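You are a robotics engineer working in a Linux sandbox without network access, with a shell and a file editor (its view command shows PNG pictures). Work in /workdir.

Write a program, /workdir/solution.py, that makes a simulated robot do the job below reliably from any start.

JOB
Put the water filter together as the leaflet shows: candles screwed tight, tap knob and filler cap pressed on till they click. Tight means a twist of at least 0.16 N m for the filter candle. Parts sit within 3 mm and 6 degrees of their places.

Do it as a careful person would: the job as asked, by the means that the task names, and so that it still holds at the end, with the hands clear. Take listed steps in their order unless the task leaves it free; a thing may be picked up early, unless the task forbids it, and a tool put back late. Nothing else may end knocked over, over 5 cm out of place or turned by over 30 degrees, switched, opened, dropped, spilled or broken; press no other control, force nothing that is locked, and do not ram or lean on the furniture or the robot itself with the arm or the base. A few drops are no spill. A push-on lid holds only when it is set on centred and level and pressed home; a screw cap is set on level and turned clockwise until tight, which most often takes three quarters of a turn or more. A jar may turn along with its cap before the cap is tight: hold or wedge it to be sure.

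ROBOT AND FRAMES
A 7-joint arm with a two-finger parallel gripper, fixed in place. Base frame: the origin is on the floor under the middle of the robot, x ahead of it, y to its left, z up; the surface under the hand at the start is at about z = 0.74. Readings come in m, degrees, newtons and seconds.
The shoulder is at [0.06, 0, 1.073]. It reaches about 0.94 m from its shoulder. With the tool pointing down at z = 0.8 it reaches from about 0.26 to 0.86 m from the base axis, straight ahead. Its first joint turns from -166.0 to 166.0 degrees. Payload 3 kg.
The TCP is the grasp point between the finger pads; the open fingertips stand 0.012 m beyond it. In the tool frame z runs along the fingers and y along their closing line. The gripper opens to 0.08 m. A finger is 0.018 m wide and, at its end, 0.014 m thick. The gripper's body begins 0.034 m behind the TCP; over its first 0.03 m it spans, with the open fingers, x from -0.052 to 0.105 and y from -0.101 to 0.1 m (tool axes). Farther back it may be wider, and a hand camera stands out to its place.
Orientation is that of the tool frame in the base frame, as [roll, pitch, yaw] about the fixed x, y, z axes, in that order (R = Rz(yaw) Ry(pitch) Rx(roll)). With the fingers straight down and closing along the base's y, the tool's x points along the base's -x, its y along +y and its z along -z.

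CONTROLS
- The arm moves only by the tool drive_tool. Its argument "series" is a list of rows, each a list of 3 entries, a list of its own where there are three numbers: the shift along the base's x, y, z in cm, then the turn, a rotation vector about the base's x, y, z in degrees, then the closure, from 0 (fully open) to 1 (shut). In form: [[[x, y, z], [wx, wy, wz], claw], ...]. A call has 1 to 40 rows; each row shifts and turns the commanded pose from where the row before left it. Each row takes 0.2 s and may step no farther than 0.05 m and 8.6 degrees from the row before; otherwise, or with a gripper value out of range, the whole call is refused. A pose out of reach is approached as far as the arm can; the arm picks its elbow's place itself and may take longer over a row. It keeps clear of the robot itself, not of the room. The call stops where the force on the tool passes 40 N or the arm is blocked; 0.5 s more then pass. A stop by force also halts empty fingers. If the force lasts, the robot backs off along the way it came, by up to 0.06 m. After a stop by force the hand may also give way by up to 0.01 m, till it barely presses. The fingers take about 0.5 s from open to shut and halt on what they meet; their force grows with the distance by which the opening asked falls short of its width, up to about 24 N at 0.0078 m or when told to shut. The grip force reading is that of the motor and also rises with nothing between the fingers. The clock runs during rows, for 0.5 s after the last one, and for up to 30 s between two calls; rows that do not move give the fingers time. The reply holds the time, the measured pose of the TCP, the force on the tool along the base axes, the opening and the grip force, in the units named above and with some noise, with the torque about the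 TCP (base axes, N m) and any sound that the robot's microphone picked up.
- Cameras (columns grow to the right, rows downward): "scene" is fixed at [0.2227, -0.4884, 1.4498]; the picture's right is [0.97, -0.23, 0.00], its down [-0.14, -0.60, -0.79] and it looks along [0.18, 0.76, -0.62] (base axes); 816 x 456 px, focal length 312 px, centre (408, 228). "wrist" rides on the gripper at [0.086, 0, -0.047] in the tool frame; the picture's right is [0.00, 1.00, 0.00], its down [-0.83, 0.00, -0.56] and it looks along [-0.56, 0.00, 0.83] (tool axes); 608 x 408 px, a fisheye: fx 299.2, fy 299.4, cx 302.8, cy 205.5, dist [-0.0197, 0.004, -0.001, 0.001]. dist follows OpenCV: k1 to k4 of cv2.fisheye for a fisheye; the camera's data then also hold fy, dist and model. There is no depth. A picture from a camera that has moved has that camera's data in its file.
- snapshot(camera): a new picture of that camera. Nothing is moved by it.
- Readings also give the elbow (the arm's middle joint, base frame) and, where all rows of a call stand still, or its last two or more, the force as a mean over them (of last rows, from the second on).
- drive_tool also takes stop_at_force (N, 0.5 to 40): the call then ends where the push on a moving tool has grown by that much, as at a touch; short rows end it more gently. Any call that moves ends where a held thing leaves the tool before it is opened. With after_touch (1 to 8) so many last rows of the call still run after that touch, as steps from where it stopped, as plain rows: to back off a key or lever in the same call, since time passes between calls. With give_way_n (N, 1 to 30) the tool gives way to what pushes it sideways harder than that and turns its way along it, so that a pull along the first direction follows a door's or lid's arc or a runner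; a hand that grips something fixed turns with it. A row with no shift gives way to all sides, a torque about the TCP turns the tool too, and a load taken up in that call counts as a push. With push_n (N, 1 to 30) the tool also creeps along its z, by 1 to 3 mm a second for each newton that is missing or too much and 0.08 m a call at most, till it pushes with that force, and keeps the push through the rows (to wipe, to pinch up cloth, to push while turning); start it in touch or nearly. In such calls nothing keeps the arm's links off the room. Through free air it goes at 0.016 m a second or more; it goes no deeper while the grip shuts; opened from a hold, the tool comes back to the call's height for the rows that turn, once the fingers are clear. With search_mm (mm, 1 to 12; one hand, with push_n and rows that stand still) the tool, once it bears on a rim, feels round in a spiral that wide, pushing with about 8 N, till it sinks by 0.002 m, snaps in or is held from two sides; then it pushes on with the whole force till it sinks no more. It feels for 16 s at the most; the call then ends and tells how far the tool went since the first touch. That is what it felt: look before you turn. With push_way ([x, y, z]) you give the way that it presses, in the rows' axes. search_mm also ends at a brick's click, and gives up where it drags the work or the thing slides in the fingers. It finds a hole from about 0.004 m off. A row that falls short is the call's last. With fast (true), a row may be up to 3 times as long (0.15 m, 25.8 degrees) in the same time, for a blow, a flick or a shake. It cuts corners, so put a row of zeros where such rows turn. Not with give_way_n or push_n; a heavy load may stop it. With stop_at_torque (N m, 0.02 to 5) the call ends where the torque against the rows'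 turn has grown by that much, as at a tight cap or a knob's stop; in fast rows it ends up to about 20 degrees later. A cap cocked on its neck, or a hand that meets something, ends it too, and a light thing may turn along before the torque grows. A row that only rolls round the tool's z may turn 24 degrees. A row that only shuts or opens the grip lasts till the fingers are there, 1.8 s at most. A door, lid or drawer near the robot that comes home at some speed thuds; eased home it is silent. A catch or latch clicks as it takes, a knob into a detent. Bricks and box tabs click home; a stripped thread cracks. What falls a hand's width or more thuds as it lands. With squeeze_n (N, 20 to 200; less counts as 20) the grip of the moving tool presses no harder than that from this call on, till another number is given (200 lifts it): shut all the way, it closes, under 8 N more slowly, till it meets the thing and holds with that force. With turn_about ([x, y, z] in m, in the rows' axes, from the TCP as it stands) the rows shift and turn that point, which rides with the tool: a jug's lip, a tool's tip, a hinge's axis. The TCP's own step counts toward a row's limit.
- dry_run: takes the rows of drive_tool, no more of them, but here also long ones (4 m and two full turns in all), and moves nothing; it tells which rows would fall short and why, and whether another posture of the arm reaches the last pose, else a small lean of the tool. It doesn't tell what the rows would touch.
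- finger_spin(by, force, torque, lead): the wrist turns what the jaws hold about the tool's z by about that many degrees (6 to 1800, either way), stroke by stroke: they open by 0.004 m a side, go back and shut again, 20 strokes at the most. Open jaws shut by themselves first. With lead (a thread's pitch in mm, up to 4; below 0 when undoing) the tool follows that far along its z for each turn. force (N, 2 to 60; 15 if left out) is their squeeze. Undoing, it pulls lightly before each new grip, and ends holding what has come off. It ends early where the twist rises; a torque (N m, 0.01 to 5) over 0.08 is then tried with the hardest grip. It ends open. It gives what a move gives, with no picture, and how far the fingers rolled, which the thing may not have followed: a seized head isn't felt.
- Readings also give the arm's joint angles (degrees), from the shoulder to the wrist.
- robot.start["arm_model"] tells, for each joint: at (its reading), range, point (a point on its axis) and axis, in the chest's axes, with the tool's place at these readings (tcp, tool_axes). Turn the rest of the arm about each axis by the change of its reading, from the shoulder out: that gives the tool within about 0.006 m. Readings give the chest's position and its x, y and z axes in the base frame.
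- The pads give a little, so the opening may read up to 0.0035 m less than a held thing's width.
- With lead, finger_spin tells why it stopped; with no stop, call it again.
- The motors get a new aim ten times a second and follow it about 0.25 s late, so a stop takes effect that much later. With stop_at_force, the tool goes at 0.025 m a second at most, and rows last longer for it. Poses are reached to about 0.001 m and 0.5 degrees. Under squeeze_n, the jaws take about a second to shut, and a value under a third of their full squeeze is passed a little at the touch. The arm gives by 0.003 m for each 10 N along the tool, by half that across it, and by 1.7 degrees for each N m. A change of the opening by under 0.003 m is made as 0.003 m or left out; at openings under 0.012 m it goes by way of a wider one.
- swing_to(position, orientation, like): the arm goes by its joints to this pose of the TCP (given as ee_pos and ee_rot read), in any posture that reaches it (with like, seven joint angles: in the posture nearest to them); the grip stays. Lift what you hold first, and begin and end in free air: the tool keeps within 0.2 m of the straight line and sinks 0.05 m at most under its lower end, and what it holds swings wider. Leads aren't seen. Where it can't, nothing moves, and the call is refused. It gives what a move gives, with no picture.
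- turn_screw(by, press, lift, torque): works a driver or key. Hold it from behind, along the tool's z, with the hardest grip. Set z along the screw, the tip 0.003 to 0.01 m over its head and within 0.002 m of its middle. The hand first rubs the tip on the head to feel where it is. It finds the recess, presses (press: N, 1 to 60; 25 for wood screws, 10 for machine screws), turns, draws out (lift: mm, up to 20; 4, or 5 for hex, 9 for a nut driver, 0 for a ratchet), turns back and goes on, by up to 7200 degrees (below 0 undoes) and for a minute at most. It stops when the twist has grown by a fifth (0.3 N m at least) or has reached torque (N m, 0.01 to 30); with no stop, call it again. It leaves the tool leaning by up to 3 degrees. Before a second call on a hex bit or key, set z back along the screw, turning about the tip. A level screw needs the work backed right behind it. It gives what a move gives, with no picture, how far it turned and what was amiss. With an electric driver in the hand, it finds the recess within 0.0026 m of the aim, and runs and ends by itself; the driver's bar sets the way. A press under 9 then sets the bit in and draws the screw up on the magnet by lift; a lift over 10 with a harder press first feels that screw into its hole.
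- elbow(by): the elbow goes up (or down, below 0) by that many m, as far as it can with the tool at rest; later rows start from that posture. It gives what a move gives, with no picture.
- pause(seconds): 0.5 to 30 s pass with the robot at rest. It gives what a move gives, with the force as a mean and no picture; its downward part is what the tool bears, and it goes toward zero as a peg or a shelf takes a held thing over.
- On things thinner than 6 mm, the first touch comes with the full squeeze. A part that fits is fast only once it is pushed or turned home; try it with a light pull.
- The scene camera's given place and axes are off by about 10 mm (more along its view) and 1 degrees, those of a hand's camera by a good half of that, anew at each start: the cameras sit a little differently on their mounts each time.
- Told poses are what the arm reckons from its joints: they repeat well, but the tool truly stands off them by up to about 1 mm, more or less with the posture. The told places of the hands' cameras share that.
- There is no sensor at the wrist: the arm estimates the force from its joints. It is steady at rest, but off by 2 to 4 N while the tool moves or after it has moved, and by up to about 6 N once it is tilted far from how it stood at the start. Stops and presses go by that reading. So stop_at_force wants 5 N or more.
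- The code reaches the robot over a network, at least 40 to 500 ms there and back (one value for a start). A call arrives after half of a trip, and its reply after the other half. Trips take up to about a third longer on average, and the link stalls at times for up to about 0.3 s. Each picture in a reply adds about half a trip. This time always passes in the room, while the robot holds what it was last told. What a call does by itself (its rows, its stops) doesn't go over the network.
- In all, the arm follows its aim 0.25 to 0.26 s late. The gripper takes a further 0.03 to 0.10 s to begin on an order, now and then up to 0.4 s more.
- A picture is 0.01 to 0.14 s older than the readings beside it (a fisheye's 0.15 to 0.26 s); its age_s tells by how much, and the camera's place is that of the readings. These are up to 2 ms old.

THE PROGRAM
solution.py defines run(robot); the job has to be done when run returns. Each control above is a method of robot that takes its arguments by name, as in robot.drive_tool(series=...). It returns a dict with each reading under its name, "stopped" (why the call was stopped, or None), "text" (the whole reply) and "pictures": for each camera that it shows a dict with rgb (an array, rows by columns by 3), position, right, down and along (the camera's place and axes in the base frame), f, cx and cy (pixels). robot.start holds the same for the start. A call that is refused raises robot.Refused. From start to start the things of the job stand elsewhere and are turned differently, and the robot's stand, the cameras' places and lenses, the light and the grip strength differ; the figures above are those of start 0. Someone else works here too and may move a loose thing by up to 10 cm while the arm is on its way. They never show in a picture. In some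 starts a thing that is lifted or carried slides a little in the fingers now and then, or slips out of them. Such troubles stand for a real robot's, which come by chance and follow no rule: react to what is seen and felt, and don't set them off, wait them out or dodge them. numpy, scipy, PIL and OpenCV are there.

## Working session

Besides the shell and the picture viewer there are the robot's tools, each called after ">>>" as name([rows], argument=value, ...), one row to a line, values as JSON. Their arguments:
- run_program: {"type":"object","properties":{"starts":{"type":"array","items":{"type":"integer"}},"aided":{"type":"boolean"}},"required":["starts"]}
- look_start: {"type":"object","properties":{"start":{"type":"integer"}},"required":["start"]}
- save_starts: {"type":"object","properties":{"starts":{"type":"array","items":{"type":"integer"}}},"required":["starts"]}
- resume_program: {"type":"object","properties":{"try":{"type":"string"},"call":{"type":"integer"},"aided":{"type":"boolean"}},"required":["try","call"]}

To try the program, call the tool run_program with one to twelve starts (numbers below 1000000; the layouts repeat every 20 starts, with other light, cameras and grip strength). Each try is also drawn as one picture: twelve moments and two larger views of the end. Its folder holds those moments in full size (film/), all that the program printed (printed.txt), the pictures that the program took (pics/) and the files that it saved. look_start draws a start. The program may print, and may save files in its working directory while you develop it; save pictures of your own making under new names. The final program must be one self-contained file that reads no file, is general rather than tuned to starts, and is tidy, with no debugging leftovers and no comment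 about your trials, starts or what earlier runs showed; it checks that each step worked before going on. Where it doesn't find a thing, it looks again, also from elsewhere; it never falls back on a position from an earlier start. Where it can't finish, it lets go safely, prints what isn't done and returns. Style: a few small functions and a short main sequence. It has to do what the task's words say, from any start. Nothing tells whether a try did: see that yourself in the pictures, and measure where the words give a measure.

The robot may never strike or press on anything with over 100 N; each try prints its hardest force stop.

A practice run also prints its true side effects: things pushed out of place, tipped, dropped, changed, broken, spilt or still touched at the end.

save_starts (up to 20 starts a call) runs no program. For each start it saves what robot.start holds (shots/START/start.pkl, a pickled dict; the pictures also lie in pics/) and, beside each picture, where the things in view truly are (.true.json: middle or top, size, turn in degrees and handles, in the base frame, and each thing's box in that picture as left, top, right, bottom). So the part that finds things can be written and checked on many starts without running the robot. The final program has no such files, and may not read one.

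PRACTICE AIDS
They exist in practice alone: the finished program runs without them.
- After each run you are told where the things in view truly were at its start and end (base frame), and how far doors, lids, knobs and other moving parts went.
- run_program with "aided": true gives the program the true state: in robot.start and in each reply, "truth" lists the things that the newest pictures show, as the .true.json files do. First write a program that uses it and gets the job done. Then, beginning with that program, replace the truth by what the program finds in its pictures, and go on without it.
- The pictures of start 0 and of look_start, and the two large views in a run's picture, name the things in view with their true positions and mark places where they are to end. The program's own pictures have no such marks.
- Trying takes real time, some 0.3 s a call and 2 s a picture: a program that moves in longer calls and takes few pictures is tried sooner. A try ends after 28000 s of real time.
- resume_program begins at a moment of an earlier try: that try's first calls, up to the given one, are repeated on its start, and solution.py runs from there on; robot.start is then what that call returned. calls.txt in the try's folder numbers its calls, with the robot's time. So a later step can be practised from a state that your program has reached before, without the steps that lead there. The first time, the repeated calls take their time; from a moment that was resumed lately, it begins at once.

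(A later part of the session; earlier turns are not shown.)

```bash
cd /workdir; cat src/d_plan.py src/f_main.py
```

```text
# ---------------------------------------------------------------- the leaflet's steps, and how each part is held

class Grip:
    """A way to hold a part, by where the fingertips go (mm, in `frame` on the part) and the width between them.
    With `roll` the hand comes in leaning sideways, for reach, and the part tips to follow as the fingers shut."""

    def __init__(self, tip, heading, lean, roll, spare, width, squeeze, cost, frame):
        self.tool = frame @ facing(np.array(tip) * MM, heading, lean) @ shift(z=-12)
        self.entry = nudged(self.tool, turn=X * roll)
        self.width, self.squeeze, self.opening = width * MM, squeeze * MM, min((width + 2 * spare) * MM, STROKE)
        self.lean, self.cost = lean, cost + (abs(lean) + roll) / 10 + 4 / spare


def grips(tips, width, headings=range(0, 360, 10), leans=(0, -8, 8, -16, 16, 24, 32), rolls=(0,), spares=(10, 5),
          squeeze=0, cost=0, frame=np.eye(4)):
    return [Grip(*choice, width, squeeze, cost, frame) for choice in itertools.product(tips, headings, leans, rolls, spares)]


def round_grips(height, width, squeeze=0):
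    """Grips on an upright round part. Leaning fingers reach a little past it, so that their lower corners touch nothing."""
    choices = grips([(0, 0, height)], width, leans=(0, -8, 8, -16, 16, 24, 32, 36), squeeze=squeeze)
    for grip in choices:
        grip.entry = grip.tool = grip.tool @ shift(-13 * np.sin(np.radians(grip.lean)))
    return choices


GRIPS = {
    DISH: grips([(x, y, 7) for x in (-38.6, 38.6) for y in (-6, -9)], 2.4, [90], (6, 9, 12), spares=[6], cost=1)
    + grips([(0, 0, 4)], 56, (0, 180)),
    GRID: grips([(0, y, 14) for y in (-6, -9, -12)], 72, (90, 270), (0, 3, 6, 9, 12), spares=[4]) + grips([(0, 0, 8)], 48, (0, 180)),
    LOWER: grips([(0, -46.6, 72)], 3, (0, 180), (0, -8, 8), spares=[12]),
    UPPER: grips([(0, -46.6, 50)], 3, (0, 180), (0, -8, 8, -16), (0, 6, 12, 18, 24), [14])
    + grips([(0, -46.6, 54)], 3, (0, 180), [16], (18, 24), [14], cost=4),
    KNOB: round_grips(8, 25), CARTRIDGE: round_grips(61, 15), WASHER: round_grips(5, 31.2, squeeze=28.5),
    CANDLE: round_grips(61, 24.6), COVER: round_grips(35, 56), SIEVE: round_grips(23, 56), CAP: round_grips(16, 21)}
ASLANT = (33, 147, 213, 327)  # the headings that leave the fingers room to open inside the upper tank
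LEANS = {kind: 32 for kind in GRIPS} | {WASHER: 0, CANDLE: 0, KNOB: 16, CAP: 16}
WAISTS = {CARTRIDGE: (38, 44), CANDLE: (40, 38), WASHER: (4, 31.2), KNOB: (8, 25), SIEVE: (22, 56), CAP: (9, 56)}  # height, width
RIGHTING_LEANS = range(-50, 41, 10)


def fallen_grips(thing):
    """Grips across the waist of a round part that has fallen over, or across the sides of an oblong one."""
    if not thing.kind.period:
        height, width = WAISTS[thing.kind]
        level = inv(thing.frame) @ pose(carry(thing.frame, Z * height * MM), Z * bearing(thing.frame[:3, 2]))
        choices = grips([(0, 0, -3)], width, leans=RIGHTING_LEANS, squeeze=GRIPS[thing.kind][0].squeeze / MM, frame=level)
        return [grip for grip in choices if abs(grip.tool[2, 1]) < 0.15]
    choices = []
    for across, width in zip(thing.frame[:3, :2].T, 2 * thing.kind.box[1] / MM):
        if width < 74 and abs(across[2]) < 0.5:
            level = pose(thing.middle, Z * (bearing(across) - 90)) @ spin(X, np.degrees(np.arcsin(across[2])))
            choices += grips([(0, 0, 2)], width, (0, 180), RIGHTING_LEANS, frame=inv(thing.frame) @ level)
    return choices


class Step:
    """A part, the part that takes it, and where it rests there before any pressing or screwing.
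    It engages `depth` mm above that seat and is let go `drop` mm above it."""

    def __init__(self, kind, base, seat, depth, drop=0):
        self.kind, self.base, self.seat = kind, base, seat
        self.rim, self.drop = (depth - drop) * MM, drop * MM


STEPS = [Step(DISH, STAND, shift(0, -97.2, 7), 6, 3.5), Step(GRID, DISH, shift(z=3.5), 11),
         Step(LOWER, STAND, shift(z=84), 8), Step(KNOB, LOWER, shift(0, -97, 40.2), 8, 0.3),
         Step(CARTRIDGE, LOWER, shift(z=3.7), 10), Step(UPPER, LOWER, shift(z=88), 12),
         *(Step(WASHER, UPPER, shift(x, 0, 4), 22.5, 23.5) for x in STUDS),
         *(Step(CANDLE, UPPER, shift(x, 0, 16.8), 7.5) for x in STUDS),
         Step(COVER, UPPER, shift(z=68.5), 8), Step(SIEVE, COVER, shift(z=24), 20), Step(CAP, SIEVE, shift(z=25.5), 6.5)]
THREAD = 4.8 * MM


# ---------------------------------------------------------------- room for the hand

HAND_ENDS = np.array([(0, -104, -48), (0, 104, -48), (108, 0, -48), (-52, 0, -48),
                      (0, -50, -280), (0, 50, -280), (50, 0, -280), (-50, 0, -280)]) * MM
WRIST_BALLS = np.array([(shift(88) @ spin(Z, swing) @ shift(-88, y))[:3, 3] for swing in (-16, 6) for y in (0, 40, 80)])
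SIGHT_LINE = np.linspace((86, 0, -47), (36, 0, -8), 12) * MM
BODY = hand_boxes(0)[4:]


class Room:
    """The things near the hand's way, and the outline of the area that's known to hold nothing else."""

    def __init__(self, things, outline, *frames):
        points, places = np.vstack([thing.cloud() for thing in things]), np.array(frames)[:, :3, 3]
        near = (points > places.min(0) - [0.25, 0.25, 0.1]).all(1) & (points < places.max(0) + [0.25, 0.25, 1]).all(1)
        self.points, self.outline, self.floor = points[near], outline, things[0].place[2]

    def clearance(self, tool, boxes):
        """The gap, up to 30 mm, between the things or the bench and the wrist or these boxes of the tool frame."""
        balls = carry(wrist_frame(tool), WRIST_BALLS)
        gap = cdist(self.points[self.points[:, 2] > balls[:, 2].min() - 0.086], balls).min(initial=0.086) - 0.056
        gap = min(gap, balls[:, 2].min() - 0.056 - self.floor, carry(tool, HAND_ENDS)[:, 2].min() - self.floor)
        local = carry(inv(tool), self.points)
        local = local[((local > boxes.min((0, 1)) - gap) & (local < boxes.max((0, 1)) + gap)).all(1)]
        for low, high in boxes:
            gap = beyond(local - (low + high) / 2, (high - low) / 2).min(initial=gap) if gap > 0 else gap
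        return gap

    def cost(self, tool, boxes):
        """How awkward this pose of the hand is; infinite where it can't be taken."""
        if not reachable(tool) or tool[2, 3] + (boxes * tool[2, :3]).min(1).sum(1).min() < self.floor - 2 * MM:
            return np.inf
        gap = self.clearance(tool, boxes)
        if gap < 2 * MM:
            return np.inf
        outside = max(-cv2.pointPolygonTest(self.outline, corner[:2].tolist(), True) for corner in carry(tool, HAND_ENDS))
        blind = cdist(self.points, carry(tool, SIGHT_LINE)).min(initial=1) < 5 * MM
        return 12 * MM / gap + 3 * blind + (max(outside, 0) / 0.04) ** 2 + ((wrist_turn(tool) - 45) / 150) ** 2

    def best_release(self, kind, tool, seat):
        """The least awkward pose that brings a part to the seat, if `tool` is the hand's pose on it; and its cost."""
        headings = np.array(ASLANT if kind is WASHER else range(0, 360, 10))
        tools = [seat @ spin(Z, yaw) @ tool for yaw in ([0] if kind.period or tilt(seat) > 3 else headings - bearing(-tool[:3, 0]))]
        costs = [self.cost(nudged(tool, Z * 0.002), BODY) for tool in tools]
        return tools[np.argmin(costs)], min(costs)


class Bench:
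    """The parts that are built in and those that are still loose."""

    def __init__(self, built, loose):
        self.built, self.loose = built, loose
        points = np.vstack([thing.cloud() for thing in self.things])
        self.area = cv2.convexHull(np.float32(points[:, :2]))
        self.outline = cv2.convexHull(np.float32(np.vstack([points, SHOULDER])[:, :2]))

    @property
    def things(self):
        return self.built + self.loose

    def base(self, step):
        return next(thing for thing in self.built if thing.kind is step.base)

    def seat(self, step):
        return self.base(step).frame @ step.seat

    def sits(self, thing, step):
        """Whether the thing is in the step's seat. A washer may hang askew on its stud: its candle will press it level."""
        off = inv(self.seat(step)) @ thing.frame
        level = abs(off[2, 3]) < 3 * MM and tilt(off) < 4
        return thing.kind is step.kind and norm(off[:2, 3]) < 5 * MM and (level or step.kind is WASHER)

    def build_in(self, thing, step):
        off = inv(self.seat(step)) @ thing.frame
        if tilt(off) < 4:
            thing.frame = self.seat(step) @ pose(np.clip(off[:3, 3], -MM, MM) * [1, 1, 0], Z * bearing(off[:3, 0]))
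        self.loose.remove(thing)
        self.built.append(thing)

    def next_step(self, steps):
        """The leaflet's next step; of the candles, one whose washer hangs askew goes first."""
        alike = [step for step in steps if step.kind is steps[0].kind]
        askew = [thing.place for thing in self.built if tilt(thing.frame) > 4]
        return max(alike, key=lambda step: any(norm(self.seat(step)[:3, 3] - place) < 0.02 for place in askew))

    def move_filter(self, frame):
        change = frame @ inv(self.built[0].frame)
        for thing in self.built:
            thing.frame = change @ thing.frame

    def room(self, absent, *frames):
        return Room([thing for thing in self.things if thing not in absent], self.outline, *frames)

    def best_grip(self, thing, seat, lean=90, absent=(), limit=20):
        """The least awkward grip that can be taken where the thing is and let go at the seat, with its cost."""
        here, there = self.room([thing, *absent], thing.frame), self.room([thing, *absent], seat)
        best, least, releases = None, limit, {}
        choices = [grip for grip in GRIPS[thing.kind] if abs(grip.lean) <= lean and not thing.fallen]
        for grip in sorted(choices, key=lambda grip: grip.cost):
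            key = grip if thing.kind.period else grip.lean
            if key not in releases and grip.cost < least:
                releases[key] = there.best_release(thing.kind, grip.tool, seat)[1]
            if grip.cost + releases.get(key, np.inf) < least:
                cost = grip.cost + releases[key] + here.cost(thing.frame @ grip.entry, hand_boxes(grip.opening))
                if cost < least:
                    best, least = grip, cost
        return best, least

    def free_spot(self, thing, shun):
        """A frame on the bench, within easy reach and away from the place `shun`, with the most room for the thing."""
        stand, (*half, height) = self.built[0].frame, thing.kind.box[1]
        points = carry(inv(stand), np.vstack([other.cloud()[::5] for other in self.things if other is not thing]))
        berth = 0.4 * np.maximum(points[:, 2], height)

        def openness(spot):
            place, gaps = carry(stand, spot), beyond(points[:, :2] - spot[:2], half)
            margins = [gaps.min() - 0.01, cv2.pointPolygonTest(self.area, place[:2].tolist(), True) - half[1] + 0.01,
                       norm((place - shun)[:2]) - 0.11, 0.74 - norm((place - SHOULDER)[:2]),
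                       beyond(spot[:2] + [0, 0.135], np.add(half, [0.145, 0.08])) if height > 0.045 else 1]
            return (gaps - berth).min() if min(margins) > 0 else -np.inf

        def clears_filter(spot):
            wrist = carry(inv(stand) @ wrist_frame(facing(carry(stand, spot), 0)), WRIST_BALLS)
            return LEANS[thing.kind] or beyond(wrist[:, :2], np.array(TANK) * MM).min() > 0.078
        spots = (np.array([x, y, 0]) * MM for x in range(-300, 450, 15) for y in range(-240, 150, 15))
        spot = next(filter(clears_filter, sorted(spots, key=openness, reverse=True)))
        return stand @ pose(spot) if openness(spot) > -np.inf else thing.frame

    def shut_in(self, step):
        """The loose parts that would be hard to get at beside the filter, once this step has made it taller."""
        filter_then = [*self.built, Thing(step.kind, self.seat(step))]
        for thing in self.loose if step.kind in (LOWER, UPPER) else []:
            room, lean = Room(filter_then, self.outline, thing.frame), LEANS[thing.kind] if step.kind is UPPER else 90
            tools = (thing.frame @ grip.entry for grip in GRIPS[thing.kind] if abs(grip.lean) <= lean)
            if thing.kind is not step.kind and not any(reachable(tool) and room.clearance(tool, BODY) > 8 * MM for tool in tools):
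                yield thing

    def righting(self, thing, spot):
        """The grip, and the frame at the spot, that leave a fallen part nearest to upright, or else handy for the next turn."""
        here, there = self.room([thing], thing.frame), self.room([thing], spot)
        outward = unit((spot[:3, 3] - SHOULDER) * [1, 1, 0])
        aslant = carry(spin(Z, 40), outward) * bool(thing.kind.period)
        best, least = (None, spot), np.inf
        for grip in fallen_grips(thing):
            taking = grip.cost / 2 + here.cost(thing.frame @ grip.tool, hand_boxes(grip.opening))
            for heading, lean in itertools.product(range(0, 360, 20), RIGHTING_LEANS) if taking < 12 else []:
                frame = facing(spot[:3, 3], heading, lean) @ inv(grip.tool)
                cost = taking + abs(lean) / 20 + tilt(frame) / 4 + 3 * (frame[:3, 2] @ outward + abs(frame[:3, 0] @ aslant))
                if cost < least and min(abs(tilt(frame) - tip) for tip in (0, 10, 18, *LIES[thing.kind])) <= 5:
                    frame = rested(thing.kind, frame, spot[:3, 3])
                    cost += there.cost(frame @ grip.tool, BODY)
                    if cost < least:
                        best, least = (grip, frame), cost
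        return best

    def clearing_move(self, thing, seat):
        """Thing, grip and spot for setting the thing aside, or else the neighbour that most bars it from the seat."""
        near = sorted(self.loose, key=lambda other: norm(other.place - thing.place))[1:5]
        for other in [thing, *sorted(near, key=lambda other: self.best_grip(thing, seat, absent=[other])[1])[:2]]:
            spot = self.free_spot(other, thing.place)
            if spot is not other.frame and (other is thing or not other.aside):
                grip, spot = self.righting(other, spot) if other.fallen else (self.best_grip(other, spot, limit=8)[0], spot)
                if grip:
                    return other, grip, spot

    def next_move(self, step):
        """The thing to take next, the grip, and a spot to set it aside on (None where it goes to its seat)."""
        seat = nudged(self.seat(step), Z * step.drop)
        wanted = [(thing, *self.best_grip(thing, seat, LEANS[step.kind])) for thing in self.loose if thing.kind is step.kind]
        thing, grip, cost = min(wanted, key=lambda choice: choice[2])
        awkward = [other for other in self.loose if other.fallen] + [other for other in self.shut_in(step) if not other.aside]
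        for other in awkward + ([thing] if cost > (19 if thing.aside else 9.5) else []):
            move = self.clearing_move(other, seat if other is thing else self.free_spot(other, other.place))
            if move:
                return move
        if not grip:
            raise Trouble(f"the hand has no room to take the {step.kind.name}")
        return thing, grip, None


def withdraw(job):
    """Puts back what the hand still holds, and takes the hand clear."""
    if job.held and job.arm.holds:
        job.arm.rise(0.04, 0.03)
        set_down(job, job.taken_from)
    if job.bench:
        job.arm.rise(0.05)
        job.visit(job.home)


def run(robot):
    job, steps = Job(robot), list(STEPS)
    try:
        survey(job)
        while steps:
            step = job.bench.next_step(steps)
            assemble(job, step)
            steps.remove(step)
        print("The water filter is put together.")
    except (Trouble, Mishap, robot.Refused) as trouble:
        print(f"Stopped: {trouble}. Not fitted: {', '.join(step.kind.name for step in steps)}.")
    withdraw(job)
```

```bash
cd /workdir; cat src/b_sight.py
```

```text
# ---------------------------------------------------------------- pictures

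def camera_frame(picture):
    frame = pose(picture["position"])
    frame[:3, :3] = Rotation.from_matrix(np.array([picture[k] for k in ("right", "down", "along")]).T).as_matrix()
    return frame


def lookup(image, pixels):
    flat = np.ascontiguousarray(pixels, np.float32).reshape(len(pixels), -1, 2)
    return cv2.remap(image, flat, None, cv2.INTER_LINEAR).reshape(pixels.shape[:-1] + image.shape[2:])


def edge_field(image):
    """Per pixel, a vector at twice the angle of the colour gradient; its length nears 1 on a clear edge."""
    gx, gy = cv2.Sobel(image, -1, 1, 0, scale=1 / 8), cv2.Sobel(image, -1, 0, 1, scale=1 / 8)
    field = np.dstack([(gx * gx - gy * gy).sum(2), 2 * (gx * gy).sum(2)])
    return field / ((gx * gx + gy * gy).sum(2) + (0.035 * (image.mean(2) + 25)) ** 2)[..., None]


def doubled(normals):
    return np.stack([normals[..., 0] ** 2 - normals[..., 1] ** 2, 2 * normals[..., 0] * normals[..., 1]], -1)


def colour_maps(image):
    red, green, blue = np.moveaxis(np.log(image + 8), 2, 0)
    light = image.mean(2) / np.percentile(image.mean(2), 99)
    plain = ramp(red - blue, 0.26, 0.14) * ramp(blue - red, 0.5, 0.35) * ramp(green - red, 0.35, 0.23)
    return {"blue": ramp(blue - red, 0.25, 0.45) * ramp(blue - green, 0.09, 0.21), "red": ramp(red - green, 0.55, 0.75),
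            "green": ramp(green - red, 0.15, 0.35) * ramp(green - blue, 0.06, 0.2),
            "white": plain * ramp(light, 0.35, 0.6), "grey": plain * ramp(light, 0.65, 0.5)}


class Camera:
    """Where the wrist camera sits on the tool, as told and as calibrated, and the gains that undo its colour cast."""

    def __init__(self, tool, picture):
        self.told = inv(tool) @ camera_frame(picture)
        self.mount = self.told.copy()
        light = picture["rgb"].mean(2)
        white = np.median(picture["rgb"][light >= np.percentile(light, 97)], 0)
        self.gains = white.mean() / white


class View:
    """A wrist picture, with the tool's pose when it was taken."""

    def __init__(self, camera, picture, reading):
        self.camera, self.lens, self.opening = camera, picture, reading["opening"]
        self.tool = camera_frame(picture) @ inv(camera.told)
        self.tool[:3, 3] = reading["ee_pos"]
        self.image = cv2.GaussianBlur(np.float32(picture["rgb"] * camera.gains), (0, 0), 0.7)
        self.field, self.colours = edge_field(self.image), colour_maps(self.image)

    @property
    def frame(self):
        return self.tool @ self.camera.mount

    def project(self, points):
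        x, y, z = np.moveaxis(carry(inv(self.frame), points), -1, 0)
        radius = np.hypot(x, y) + 1e-12
        angle = np.minimum(np.arctan2(radius, z), 1.5)
        scale = angle * np.polyval([*self.lens["dist"][::-1], 1], angle * angle) / radius
        return np.stack([self.lens["f"] * scale * x + self.lens["cx"], self.lens["fy"] * scale * y + self.lens["cy"]], -1)

    def shows(self, points):
        """Which points lie within the lens's circle and the picture, not right before the lens, and not behind the hand."""
        pixels, seen = self.project(points), norm(points - self.frame[:3, 3], axis=1) > 0.07
        seen &= (pixels > 5).all(1) & (pixels < np.array(self.image.shape[1::-1]) - 6).all(1)
        seen &= norm(pixels - [self.lens["cx"], self.lens["cy"]], axis=1) < 0.985 * self.lens["f"]
        local = carry(inv(self.tool), points)
        for box in hand_boxes(self.opening)[:5] + np.array([[-MM], [MM]]):
            _, enter, leave = crossing(box, local, self.camera.mount[:3, 3])
            seen &= leave <= enter
        return seen

    def stray(self, colour, things):
        """The map of a colour, less what these things account for."""
        image = self.colours[colour].copy()
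        for thing in things:
            if colour in (thing.kind.colour, "grey"):
                cv2.fillConvexPoly(image, cv2.convexHull(np.int32(self.project(thing.cloud()))), 0)
        return image

    def edges_of(self, thing, others):
        """The thing's edge samples that this picture should show."""
        eye = carry(inv(thing.frame), self.frame[:3, 3])
        points, _, left, right = np.moveaxis(thing.kind.edges, 1, 0)
        front = [((eye - points) * side).sum(1) > 0 for side in (left, right)]
        edges = thing.kind.edges[(front[0] != front[1]) | front[0] & ((left * right).sum(1) < 0.9)]
        points = carry(thing.frame, edges[:, 0] + 0.6 * MM * unit(edges[:, 2] + edges[:, 3]))
        seen = self.shows(points)
        for cover in [thing, *(other for other in others if other is not thing)]:
            back = inv(cover.frame)
            for shell in cover.kind.shells:
                if seen.any() and not shell.clear:
                    seen[seen] = ~shell.hides(carry(back, points[seen]), carry(back, self.frame[:3, 3]))
        return edges[seen]

    def trace(self, frame, edges):
        """Points, their pixels, the edges' normals there, and how a point's shift moves it along that normal."""
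        points, tangents = carry(frame, edges[:, 0]), edges[:, 1] @ frame[:3, :3].T
        pixels = self.project(points)
        normals = unit(self.project(points + 1e-4 * tangents) - pixels)[:, ::-1] * [-1, 1]
        across = unit(np.cross(points - self.frame[:3, 3], tangents))
        scale = ((self.project(points + 1e-4 * across) - pixels) * normals).sum(1) / 1e-4
        return points, pixels, normals, across * scale[:, None]

    def nearest_edges(self, pixels, normals, reach):
        """How far along each normal the picture's edge lies, and how clear that edge is."""
        steps = np.arange(-reach - 1, reach + 1.1, 0.5)
        lines = pixels[:, None] + normals[:, None] * steps[:, None]
        colours = sum(lookup(self.image, lines + side * normals[:, None, ::-1] * [-1, 1]) for side in (-1, 0, 1)) / 3
        slope = norm(colours[:, 2:] - colours[:, :-2], axis=2)
        before, middle, after = slope[:, :-2], slope[:, 1:-1], slope[:, 2:]
        merit = np.sqrt(middle) * (middle >= before) * (middle > after) * np.exp(-(steps[2:-2] / reach) ** 2)
        best = np.arange(len(pixels)), merit.argmax(1)
        bend = np.minimum(before[best] - 2 * middle[best] + after[best], -1e-6)
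        offsets = steps[2:-2][best[1]] + np.clip(0.25 * (before[best] - after[best]) / bend, -0.25, 0.25)
        return offsets, ramp(middle[best] / (colours[:, 2:-2][best].mean(1) + 20), 0.03, 0.11) * (merit[best] > 0)


# ---------------------------------------------------------------- fitting shapes to pictures

ON_BENCH = np.array([20, 20, 0.01, 0.01, 0.01, 20])
STEADY = np.array([0.3, 0.3, 0.01, 0.01, 0.01, 0.2])
FREE = np.array([3, 3, 3, 4, 4, 4])
MOUNT_DOUBT = np.array([5, 5, 5, 0.6, 0.6, 0.6])
STEP = np.array([MM] * 3 + [np.pi / 180] * 3)


def stiffness(thing, doubt, about):
    """How strongly a fit holds the thing where it is, if it may move by `doubt` (mm and degrees) in the frame `about`."""
    motion = block_diag(about[:3, :3].T, about[:3, :3].T)
    motion[:3, 3:] = about[:3, :3].T @ np.cross(np.eye(3), about[:3, 3] - thing.place).T * STEP[3] / MM
    own_axis = np.r_[0, 0, 0, thing.frame[:3, 2]] * (0 if thing.kind.period else 1e3)
    return motion.T / doubt ** 2 @ motion + np.outer(own_axis, own_axis)


def fit(things, views, others, doubt, reaches=(4, 3, 2, 1.5), about=None, calibrate=False):
    """Moves the things until their edges match. With `calibrate`, the camera's mount and the bench's height are fitted too."""
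    size = 6 * len(things)
    prior = block_diag(*(stiffness(thing, doubt, pose(thing.place) if about is None else about) for thing in things),
                       np.diag(np.r_[MOUNT_DOUBT, 10] ** -2 * (1 if calibrate else 1e8)))
    moved = np.zeros(size + 7)
    seen = [[view.edges_of(thing, others) for view in views] for thing in things]
    for reach in reaches:
        blocks = [edge_equations(thing, view, edges, reach, 6 * k, size)
                  for k, thing in enumerate(things) for view, edges in zip(views, seen[k]) if len(edges)]
        if not blocks:
            return
        rows, offsets, clarity = (np.concatenate(part) for part in zip(*blocks))
        step = np.zeros(size + 7)
        for _ in range(6):
            weights = 0.3 * clarity / (1 + ((offsets - rows @ step) / (0.3 * reach)) ** 2)
            step = np.linalg.solve(rows.T @ (rows * weights[:, None]) + prior, rows.T @ (weights * offsets) - prior @ moved)
        moved += step
        for k, thing in enumerate(things):
            thing.frame = nudged(thing.frame, (step[6 * k:6 * k + 3] + step[-1] * Z) * MM, step[6 * k + 3:6 * k + 6])
        if calibrate:
            views[0].camera.mount = views[0].camera.mount @ pose(step[size:size + 3] * MM, step[size + 3:size + 6])


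def edge_equations(thing, view, edges, reach, column, size):
    points, pixels, normals, rate = view.trace(thing.frame, edges)
    rows = np.zeros((len(edges), size + 7))
    rows[:, column:column + 6] = np.c_[rate, np.cross(points - thing.place, rate)] * STEP
    axes = view.frame[:3, :3]
    rows[:, size:size + 6] = -np.c_[rate @ axes, np.cross(points - view.frame[:3, 3], rate) @ axes] * STEP
    rows[:, -1] = rate[:, 2] * MM
    return (rows, *view.nearest_edges(pixels, normals, reach))


def best_of(thing, views, others, frames):
    """Puts the thing at that one of the frames where its edges meet the most edges in the pictures."""
    frames, merit = np.array(frames), np.zeros(len(frames))
    for view in views:
        edges = view.edges_of(thing, others)
        if len(edges):
            thinned = edges[::len(edges) // 200 + 1]
            normals = view.trace(thing.frame, thinned)[2]
            pixels = view.project(carry(frames, thinned[:, 0]))
            merit += len(edges) * (lookup(view.field, pixels) * doubled(normals)).sum(2).mean(1)
    thing.frame = frames[merit.argmax()]


def around(frame, moves=(), turns=(), pivot=None):
    """All frames got by shifts (axis, span in mm, step) and turns (axis, span in degrees, step) about the pivot."""
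    def sums(spans):
        ranges = [np.outer(np.arange(-(span // step), span // step + 1) * step, axis) for axis, span, step in spans]
        return np.array([sum(choice, np.zeros(3)) for choice in itertools.product(*ranges)])
    centre = pose(frame[:3, 3] if pivot is None else pivot)
    turned = np.array([centre @ pose(turn=turn) @ inv(centre) @ frame for turn in sums(turns)])
    frames = np.tile(turned, (len(sums(moves)), 1, 1))
    frames[:, :3, 3] += np.repeat(sums(moves), len(turned), 0) * MM
    return frames


def face_points(kind, share):
    z, inner, outer = kind.face
    points, out = kind.shells[0].outline(inner + share * (outer - inner))
    return np.c_[points, np.full(len(points), z)], out


def hits(view, frame, edges):
    """0 to 1 for each edge sample: whether the picture has an edge there, running the same way."""
    _, pixels, normals, _ = view.trace(frame, edges)
    offsets, clarity = view.nearest_edges(pixels, normals, 2)
    along = ramp((lookup(view.field, pixels) * doubled(normals)).sum(1), 0.1, 0.4)
    return along * (clarity > 0) * ramp(np.abs(offsets), 1.5, 0.8)


def gain(view, edges, old, new):
    """How much better the edges match at the new frame than at the old, judged where the two differ."""
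    _, pixels, normals, _ = view.trace(old, edges)
    apart = np.abs(((view.trace(new, edges)[1] - pixels) * normals).sum(1)) > 1.5
    return (hits(view, new, edges) - hits(view, old, edges))[apart].sum() / (apart.sum() + 10)


def match(thing, views, others):
    """0 to 1: how well the thing's edges and colour show in the pictures, where it's believed to be."""
    found, tints = [], []
    points = thing.cloud()[::5] if thing.fallen else carry(thing.frame, face_points(thing.kind, 0.5)[0])
    for view in views:
        edges = view.edges_of(thing, others)
        if len(edges):
            found.extend(hits(view, thing.frame, edges))
        if len(edges) > 20 and view.shows(points).any():
            tints.extend(lookup(view.colours[thing.kind.colour], view.project(points[view.shows(points)])))
    return np.mean(found) * ramp(np.mean(tints or [1]), 0, 0.35) if len(found) > 20 else 0.0


def drift(thing, view, frame):
    """By how many pixels the thing's edges stand off from where they'd be at that frame."""
    points = thing.kind.edges[:, 0]
    return norm(view.project(carry(thing.frame, points)) - view.project(carry(frame, points)), axis=1).mean()


def uncovered(thing, view, others):
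    """The share of the thing's edges that the other things don't hide."""
    return len(view.edges_of(thing, others)) / (len(view.edges_of(thing, [])) + 1)


def in_view(thing, views, others, near=0.35):
    """Whether one of the pictures should show most of the thing, and from near by."""
    points = carry(thing.frame, face_points(thing.kind, 0.5)[0])
    return any(view.shows(points).mean() > 0.7 and norm(thing.place - view.frame[:3, 3]) < near
               and uncovered(thing, view, others) > 0.7 for view in views)


def settle(thing, views, others, span=6):
    """Fits a thing that stands level within `span` mm of where it's believed to be; returns the match."""
    turns = [(Z, 6, 1.5)] if thing.kind.period else []
    best_of(thing, views, others, around(thing.frame, [(X, span, 1.5), (Y, span, 1.5)], turns))
    fit([thing], views, others, ON_BENCH)
    return match(thing, views, others)


# ---------------------------------------------------------------- finding parts on the bench

def plan_view(views, area, cell, z, colour, known=()):
    """Colour and edge maps of the level z, fused from the pictures, over an area (frame, width, depth)."""
    frame, width, depth = area
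    x, y = np.meshgrid(np.arange(-width / 2, width / 2, cell), np.arange(-depth / 2, depth / 2, cell))
    points = carry(frame, np.dstack([x, y, np.full_like(x, z)]))
    total, count = 0, 0
    for view in views:
        pixels, coarse = view.project(points), points[::4, ::4]
        seen = view.shows(coarse.reshape(-1, 3)).reshape(coarse.shape[:2]).astype(np.uint8)
        seen = cv2.resize(cv2.erode(seen, np.ones((3, 3))), x.shape[::-1])
        weight = (seen / norm(points - view.frame[:3, 3], axis=2) ** 2)[..., None]
        layers = np.dstack([lookup(view.stray(colour, known), pixels), edge_field(lookup(view.image, pixels))])
        total, count = total + weight * layers, count + weight
    return points, np.float32(total / (count + 1))


def peaks(merit, count, apart):
    """Row and column of the highest peaks, that many cells apart."""
    for _ in range(count):
        row, column = np.unravel_index(merit.argmax(), merit.shape)
        if merit[row, column] > 0.02:
            yield row, column
        cv2.circle(merit, (int(column), int(row)), int(apart), 0, -1)


def candidates(kind, views, area, cell):
    """The frames where the kind's face shows best."""
    points, layers = plan_view(views, area, cell, kind.face[0], kind.colour)
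    (rim, out), face = face_points(kind, 1), np.vstack([face_points(kind, share)[0] for share in (0.3, 0.5, 0.7)])
    half = int(norm(rim[:, :2], axis=1).max() / cell) + 2

    def response(layer, turn, spots, weights):
        kernel = np.zeros((2 * half + 1,) * 2, np.float32)
        cells = np.round(carry(turn, spots) / cell).astype(int) + half
        np.add.at(kernel, (cells[:, 1], cells[:, 0]), weights / len(spots))
        return cv2.filter2D(layers[..., layer], -1, cv2.GaussianBlur(kernel, (3, 3), 0.7), borderType=cv2.BORDER_CONSTANT)

    turns, merit = [spin(Z, yaw) for yaw in (range(-90, 90, 3) if kind.period else [0])], []
    for turn in turns:
        angles = doubled(out @ turn[:2, :2].T)
        edge = response(1, turn, rim, angles[:, 0]) + response(2, turn, rim, angles[:, 1])
        merit.append(np.maximum(edge, 0) * np.minimum(response(0, turn, face, 1), 0.6))
    turn_at = np.argmax(merit, 0)
    for peak in peaks(np.max(merit, 0), 20, 0.012 / cell):
        frame = area[0] @ turns[turn_at[peak]]
        frame[:3, 3] = points[peak] - kind.face[0] * Z
        yield frame


def overlaps(a, b):
    def enters(thing, other):
        shell = other.kind.shells[0]
        return beyond(carry(inv(other.frame), thing.cloud())[:, :2], shell.core).min() < shell.profile[:, 0].max() - 6 * MM
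    return norm((a.place - b.place)[:2]) < 0.01 or enters(a, b) or enters(b, a)


def find(kind, views, area, others, cell=2 * MM):
    """The best match for one more thing of this kind on the bench, and how good that is."""
    best, best_match = None, 0
    things = (Thing(kind, frame) for frame in candidates(kind, views, area, cell))
    free = (thing for thing in things if not any(overlaps(thing, other) for other in others))
    for thing in itertools.islice(free, 4):
        found = settle(thing, views, others)
        if found > best_match and any(uncovered(thing, view, others) > 0.55 for view in views):
            best, best_match = thing, found
    return best, best_match


def fallen_candidates(kind, views, area, others):
    """The frames where a part that has fallen over, or onto another, would best cover the stray patches of its colour."""
    points, layers = plan_view(views, area, 4 * MM, 0.02, kind.colour, others)
    patches = cv2.GaussianBlur(layers[..., 0], (0, 0), 2) - cv2.GaussianBlur(layers[..., 0], (0, 0), 7)
    maps = [cv2.GaussianBlur(view.stray(kind.colour, others), (0, 0), 2) for view in views]
    lies = [(spin(Y, tip), -0.02) for tip in LIES[kind]] + [(spin(X, 90), -0.02) if kind.period else (np.eye(4), 0.011)]
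    for peak, (lie, level) in itertools.product(peaks(patches, 3, 10), lies):
        guesses = []
        for yaw in range(0, 360, 15) if round(tilt(lie)) % 180 or kind.period else [0]:
            frames = around(rested(kind, spin(Z, yaw) @ lie, points[peak] + level * Z), [(X, 36, 3), (Y, 36, 3)])
            spots = carry(frames, kind.cloud[::len(kind.cloud) // 50])
            merit = sum(lookup(image, view.project(spots)).mean(1) for view, image in zip(views, maps))
            guesses.append((merit.max(), frames[merit.argmax()]))
        for _, frame in sorted(guesses, key=lambda guess: -guess[0])[:8]:
            yield frame, [(X, 4, 1), (Y, 4, 1)]


def leaning_candidates(kind, views, area):
    """The frames where an oblong part might lean on something, either way up, round the places where its face shows best."""
    for level in itertools.islice(candidates(kind, views, area, 2 * MM), 3):
        for flip in (0, 180) if kind is DISH else [0]:
            for frame in around(level @ spin(X, flip), turns=[(X, 24, 12), (Y, 24, 12)]):
                yield rested(kind, frame, carry(level, [*kind.box.mean(0)[:2], 0.006])), [(X, 10, 2), (Y, 10, 2), (Z, 6, 3)]


def find_fallen(kind, views, area, others):
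    """The best match for a part that has fallen over or leans on something, and how good that is."""
    results = []
    for frame, moves in itertools.chain(fallen_candidates(kind, views, area, others) if kind in LIES else [],
                                        leaning_candidates(kind, views, area) if kind.period else []):
        thing = Thing(kind, frame)
        best_of(thing, views, others, around(frame, moves, [(Z, 8, 4)], thing.middle))
        fit([thing], views, others, FREE, about=pose(thing.middle))
        if in_view(thing, views, others, near=0.4):
            results.append((thing, match(thing, views, others)))
    return max(results, key=lambda result: result[1] - tilt(result[0].frame) / 1500, default=(None, 0))


def find_again(kind, views, area, others):
    """The best match for a part that has been lost and may lie any way, and how good that is."""
    thing, found = find(kind, views, area, others)
    if found < 0.75:
        fallen, better = find_fallen(kind, views, area, others)
        thing, found = (fallen, better) if better > max(found + 0.08, 0.55) else (thing, found)
    if thing and kind is GRID:  # its outline is the same either way up
        thing.frame = max(thing.frame, thing.frame @ shift(z=19) @ spin(X, 180),
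                          key=lambda frame: match(Thing(BARS, frame), views, others))
    return thing, found
```

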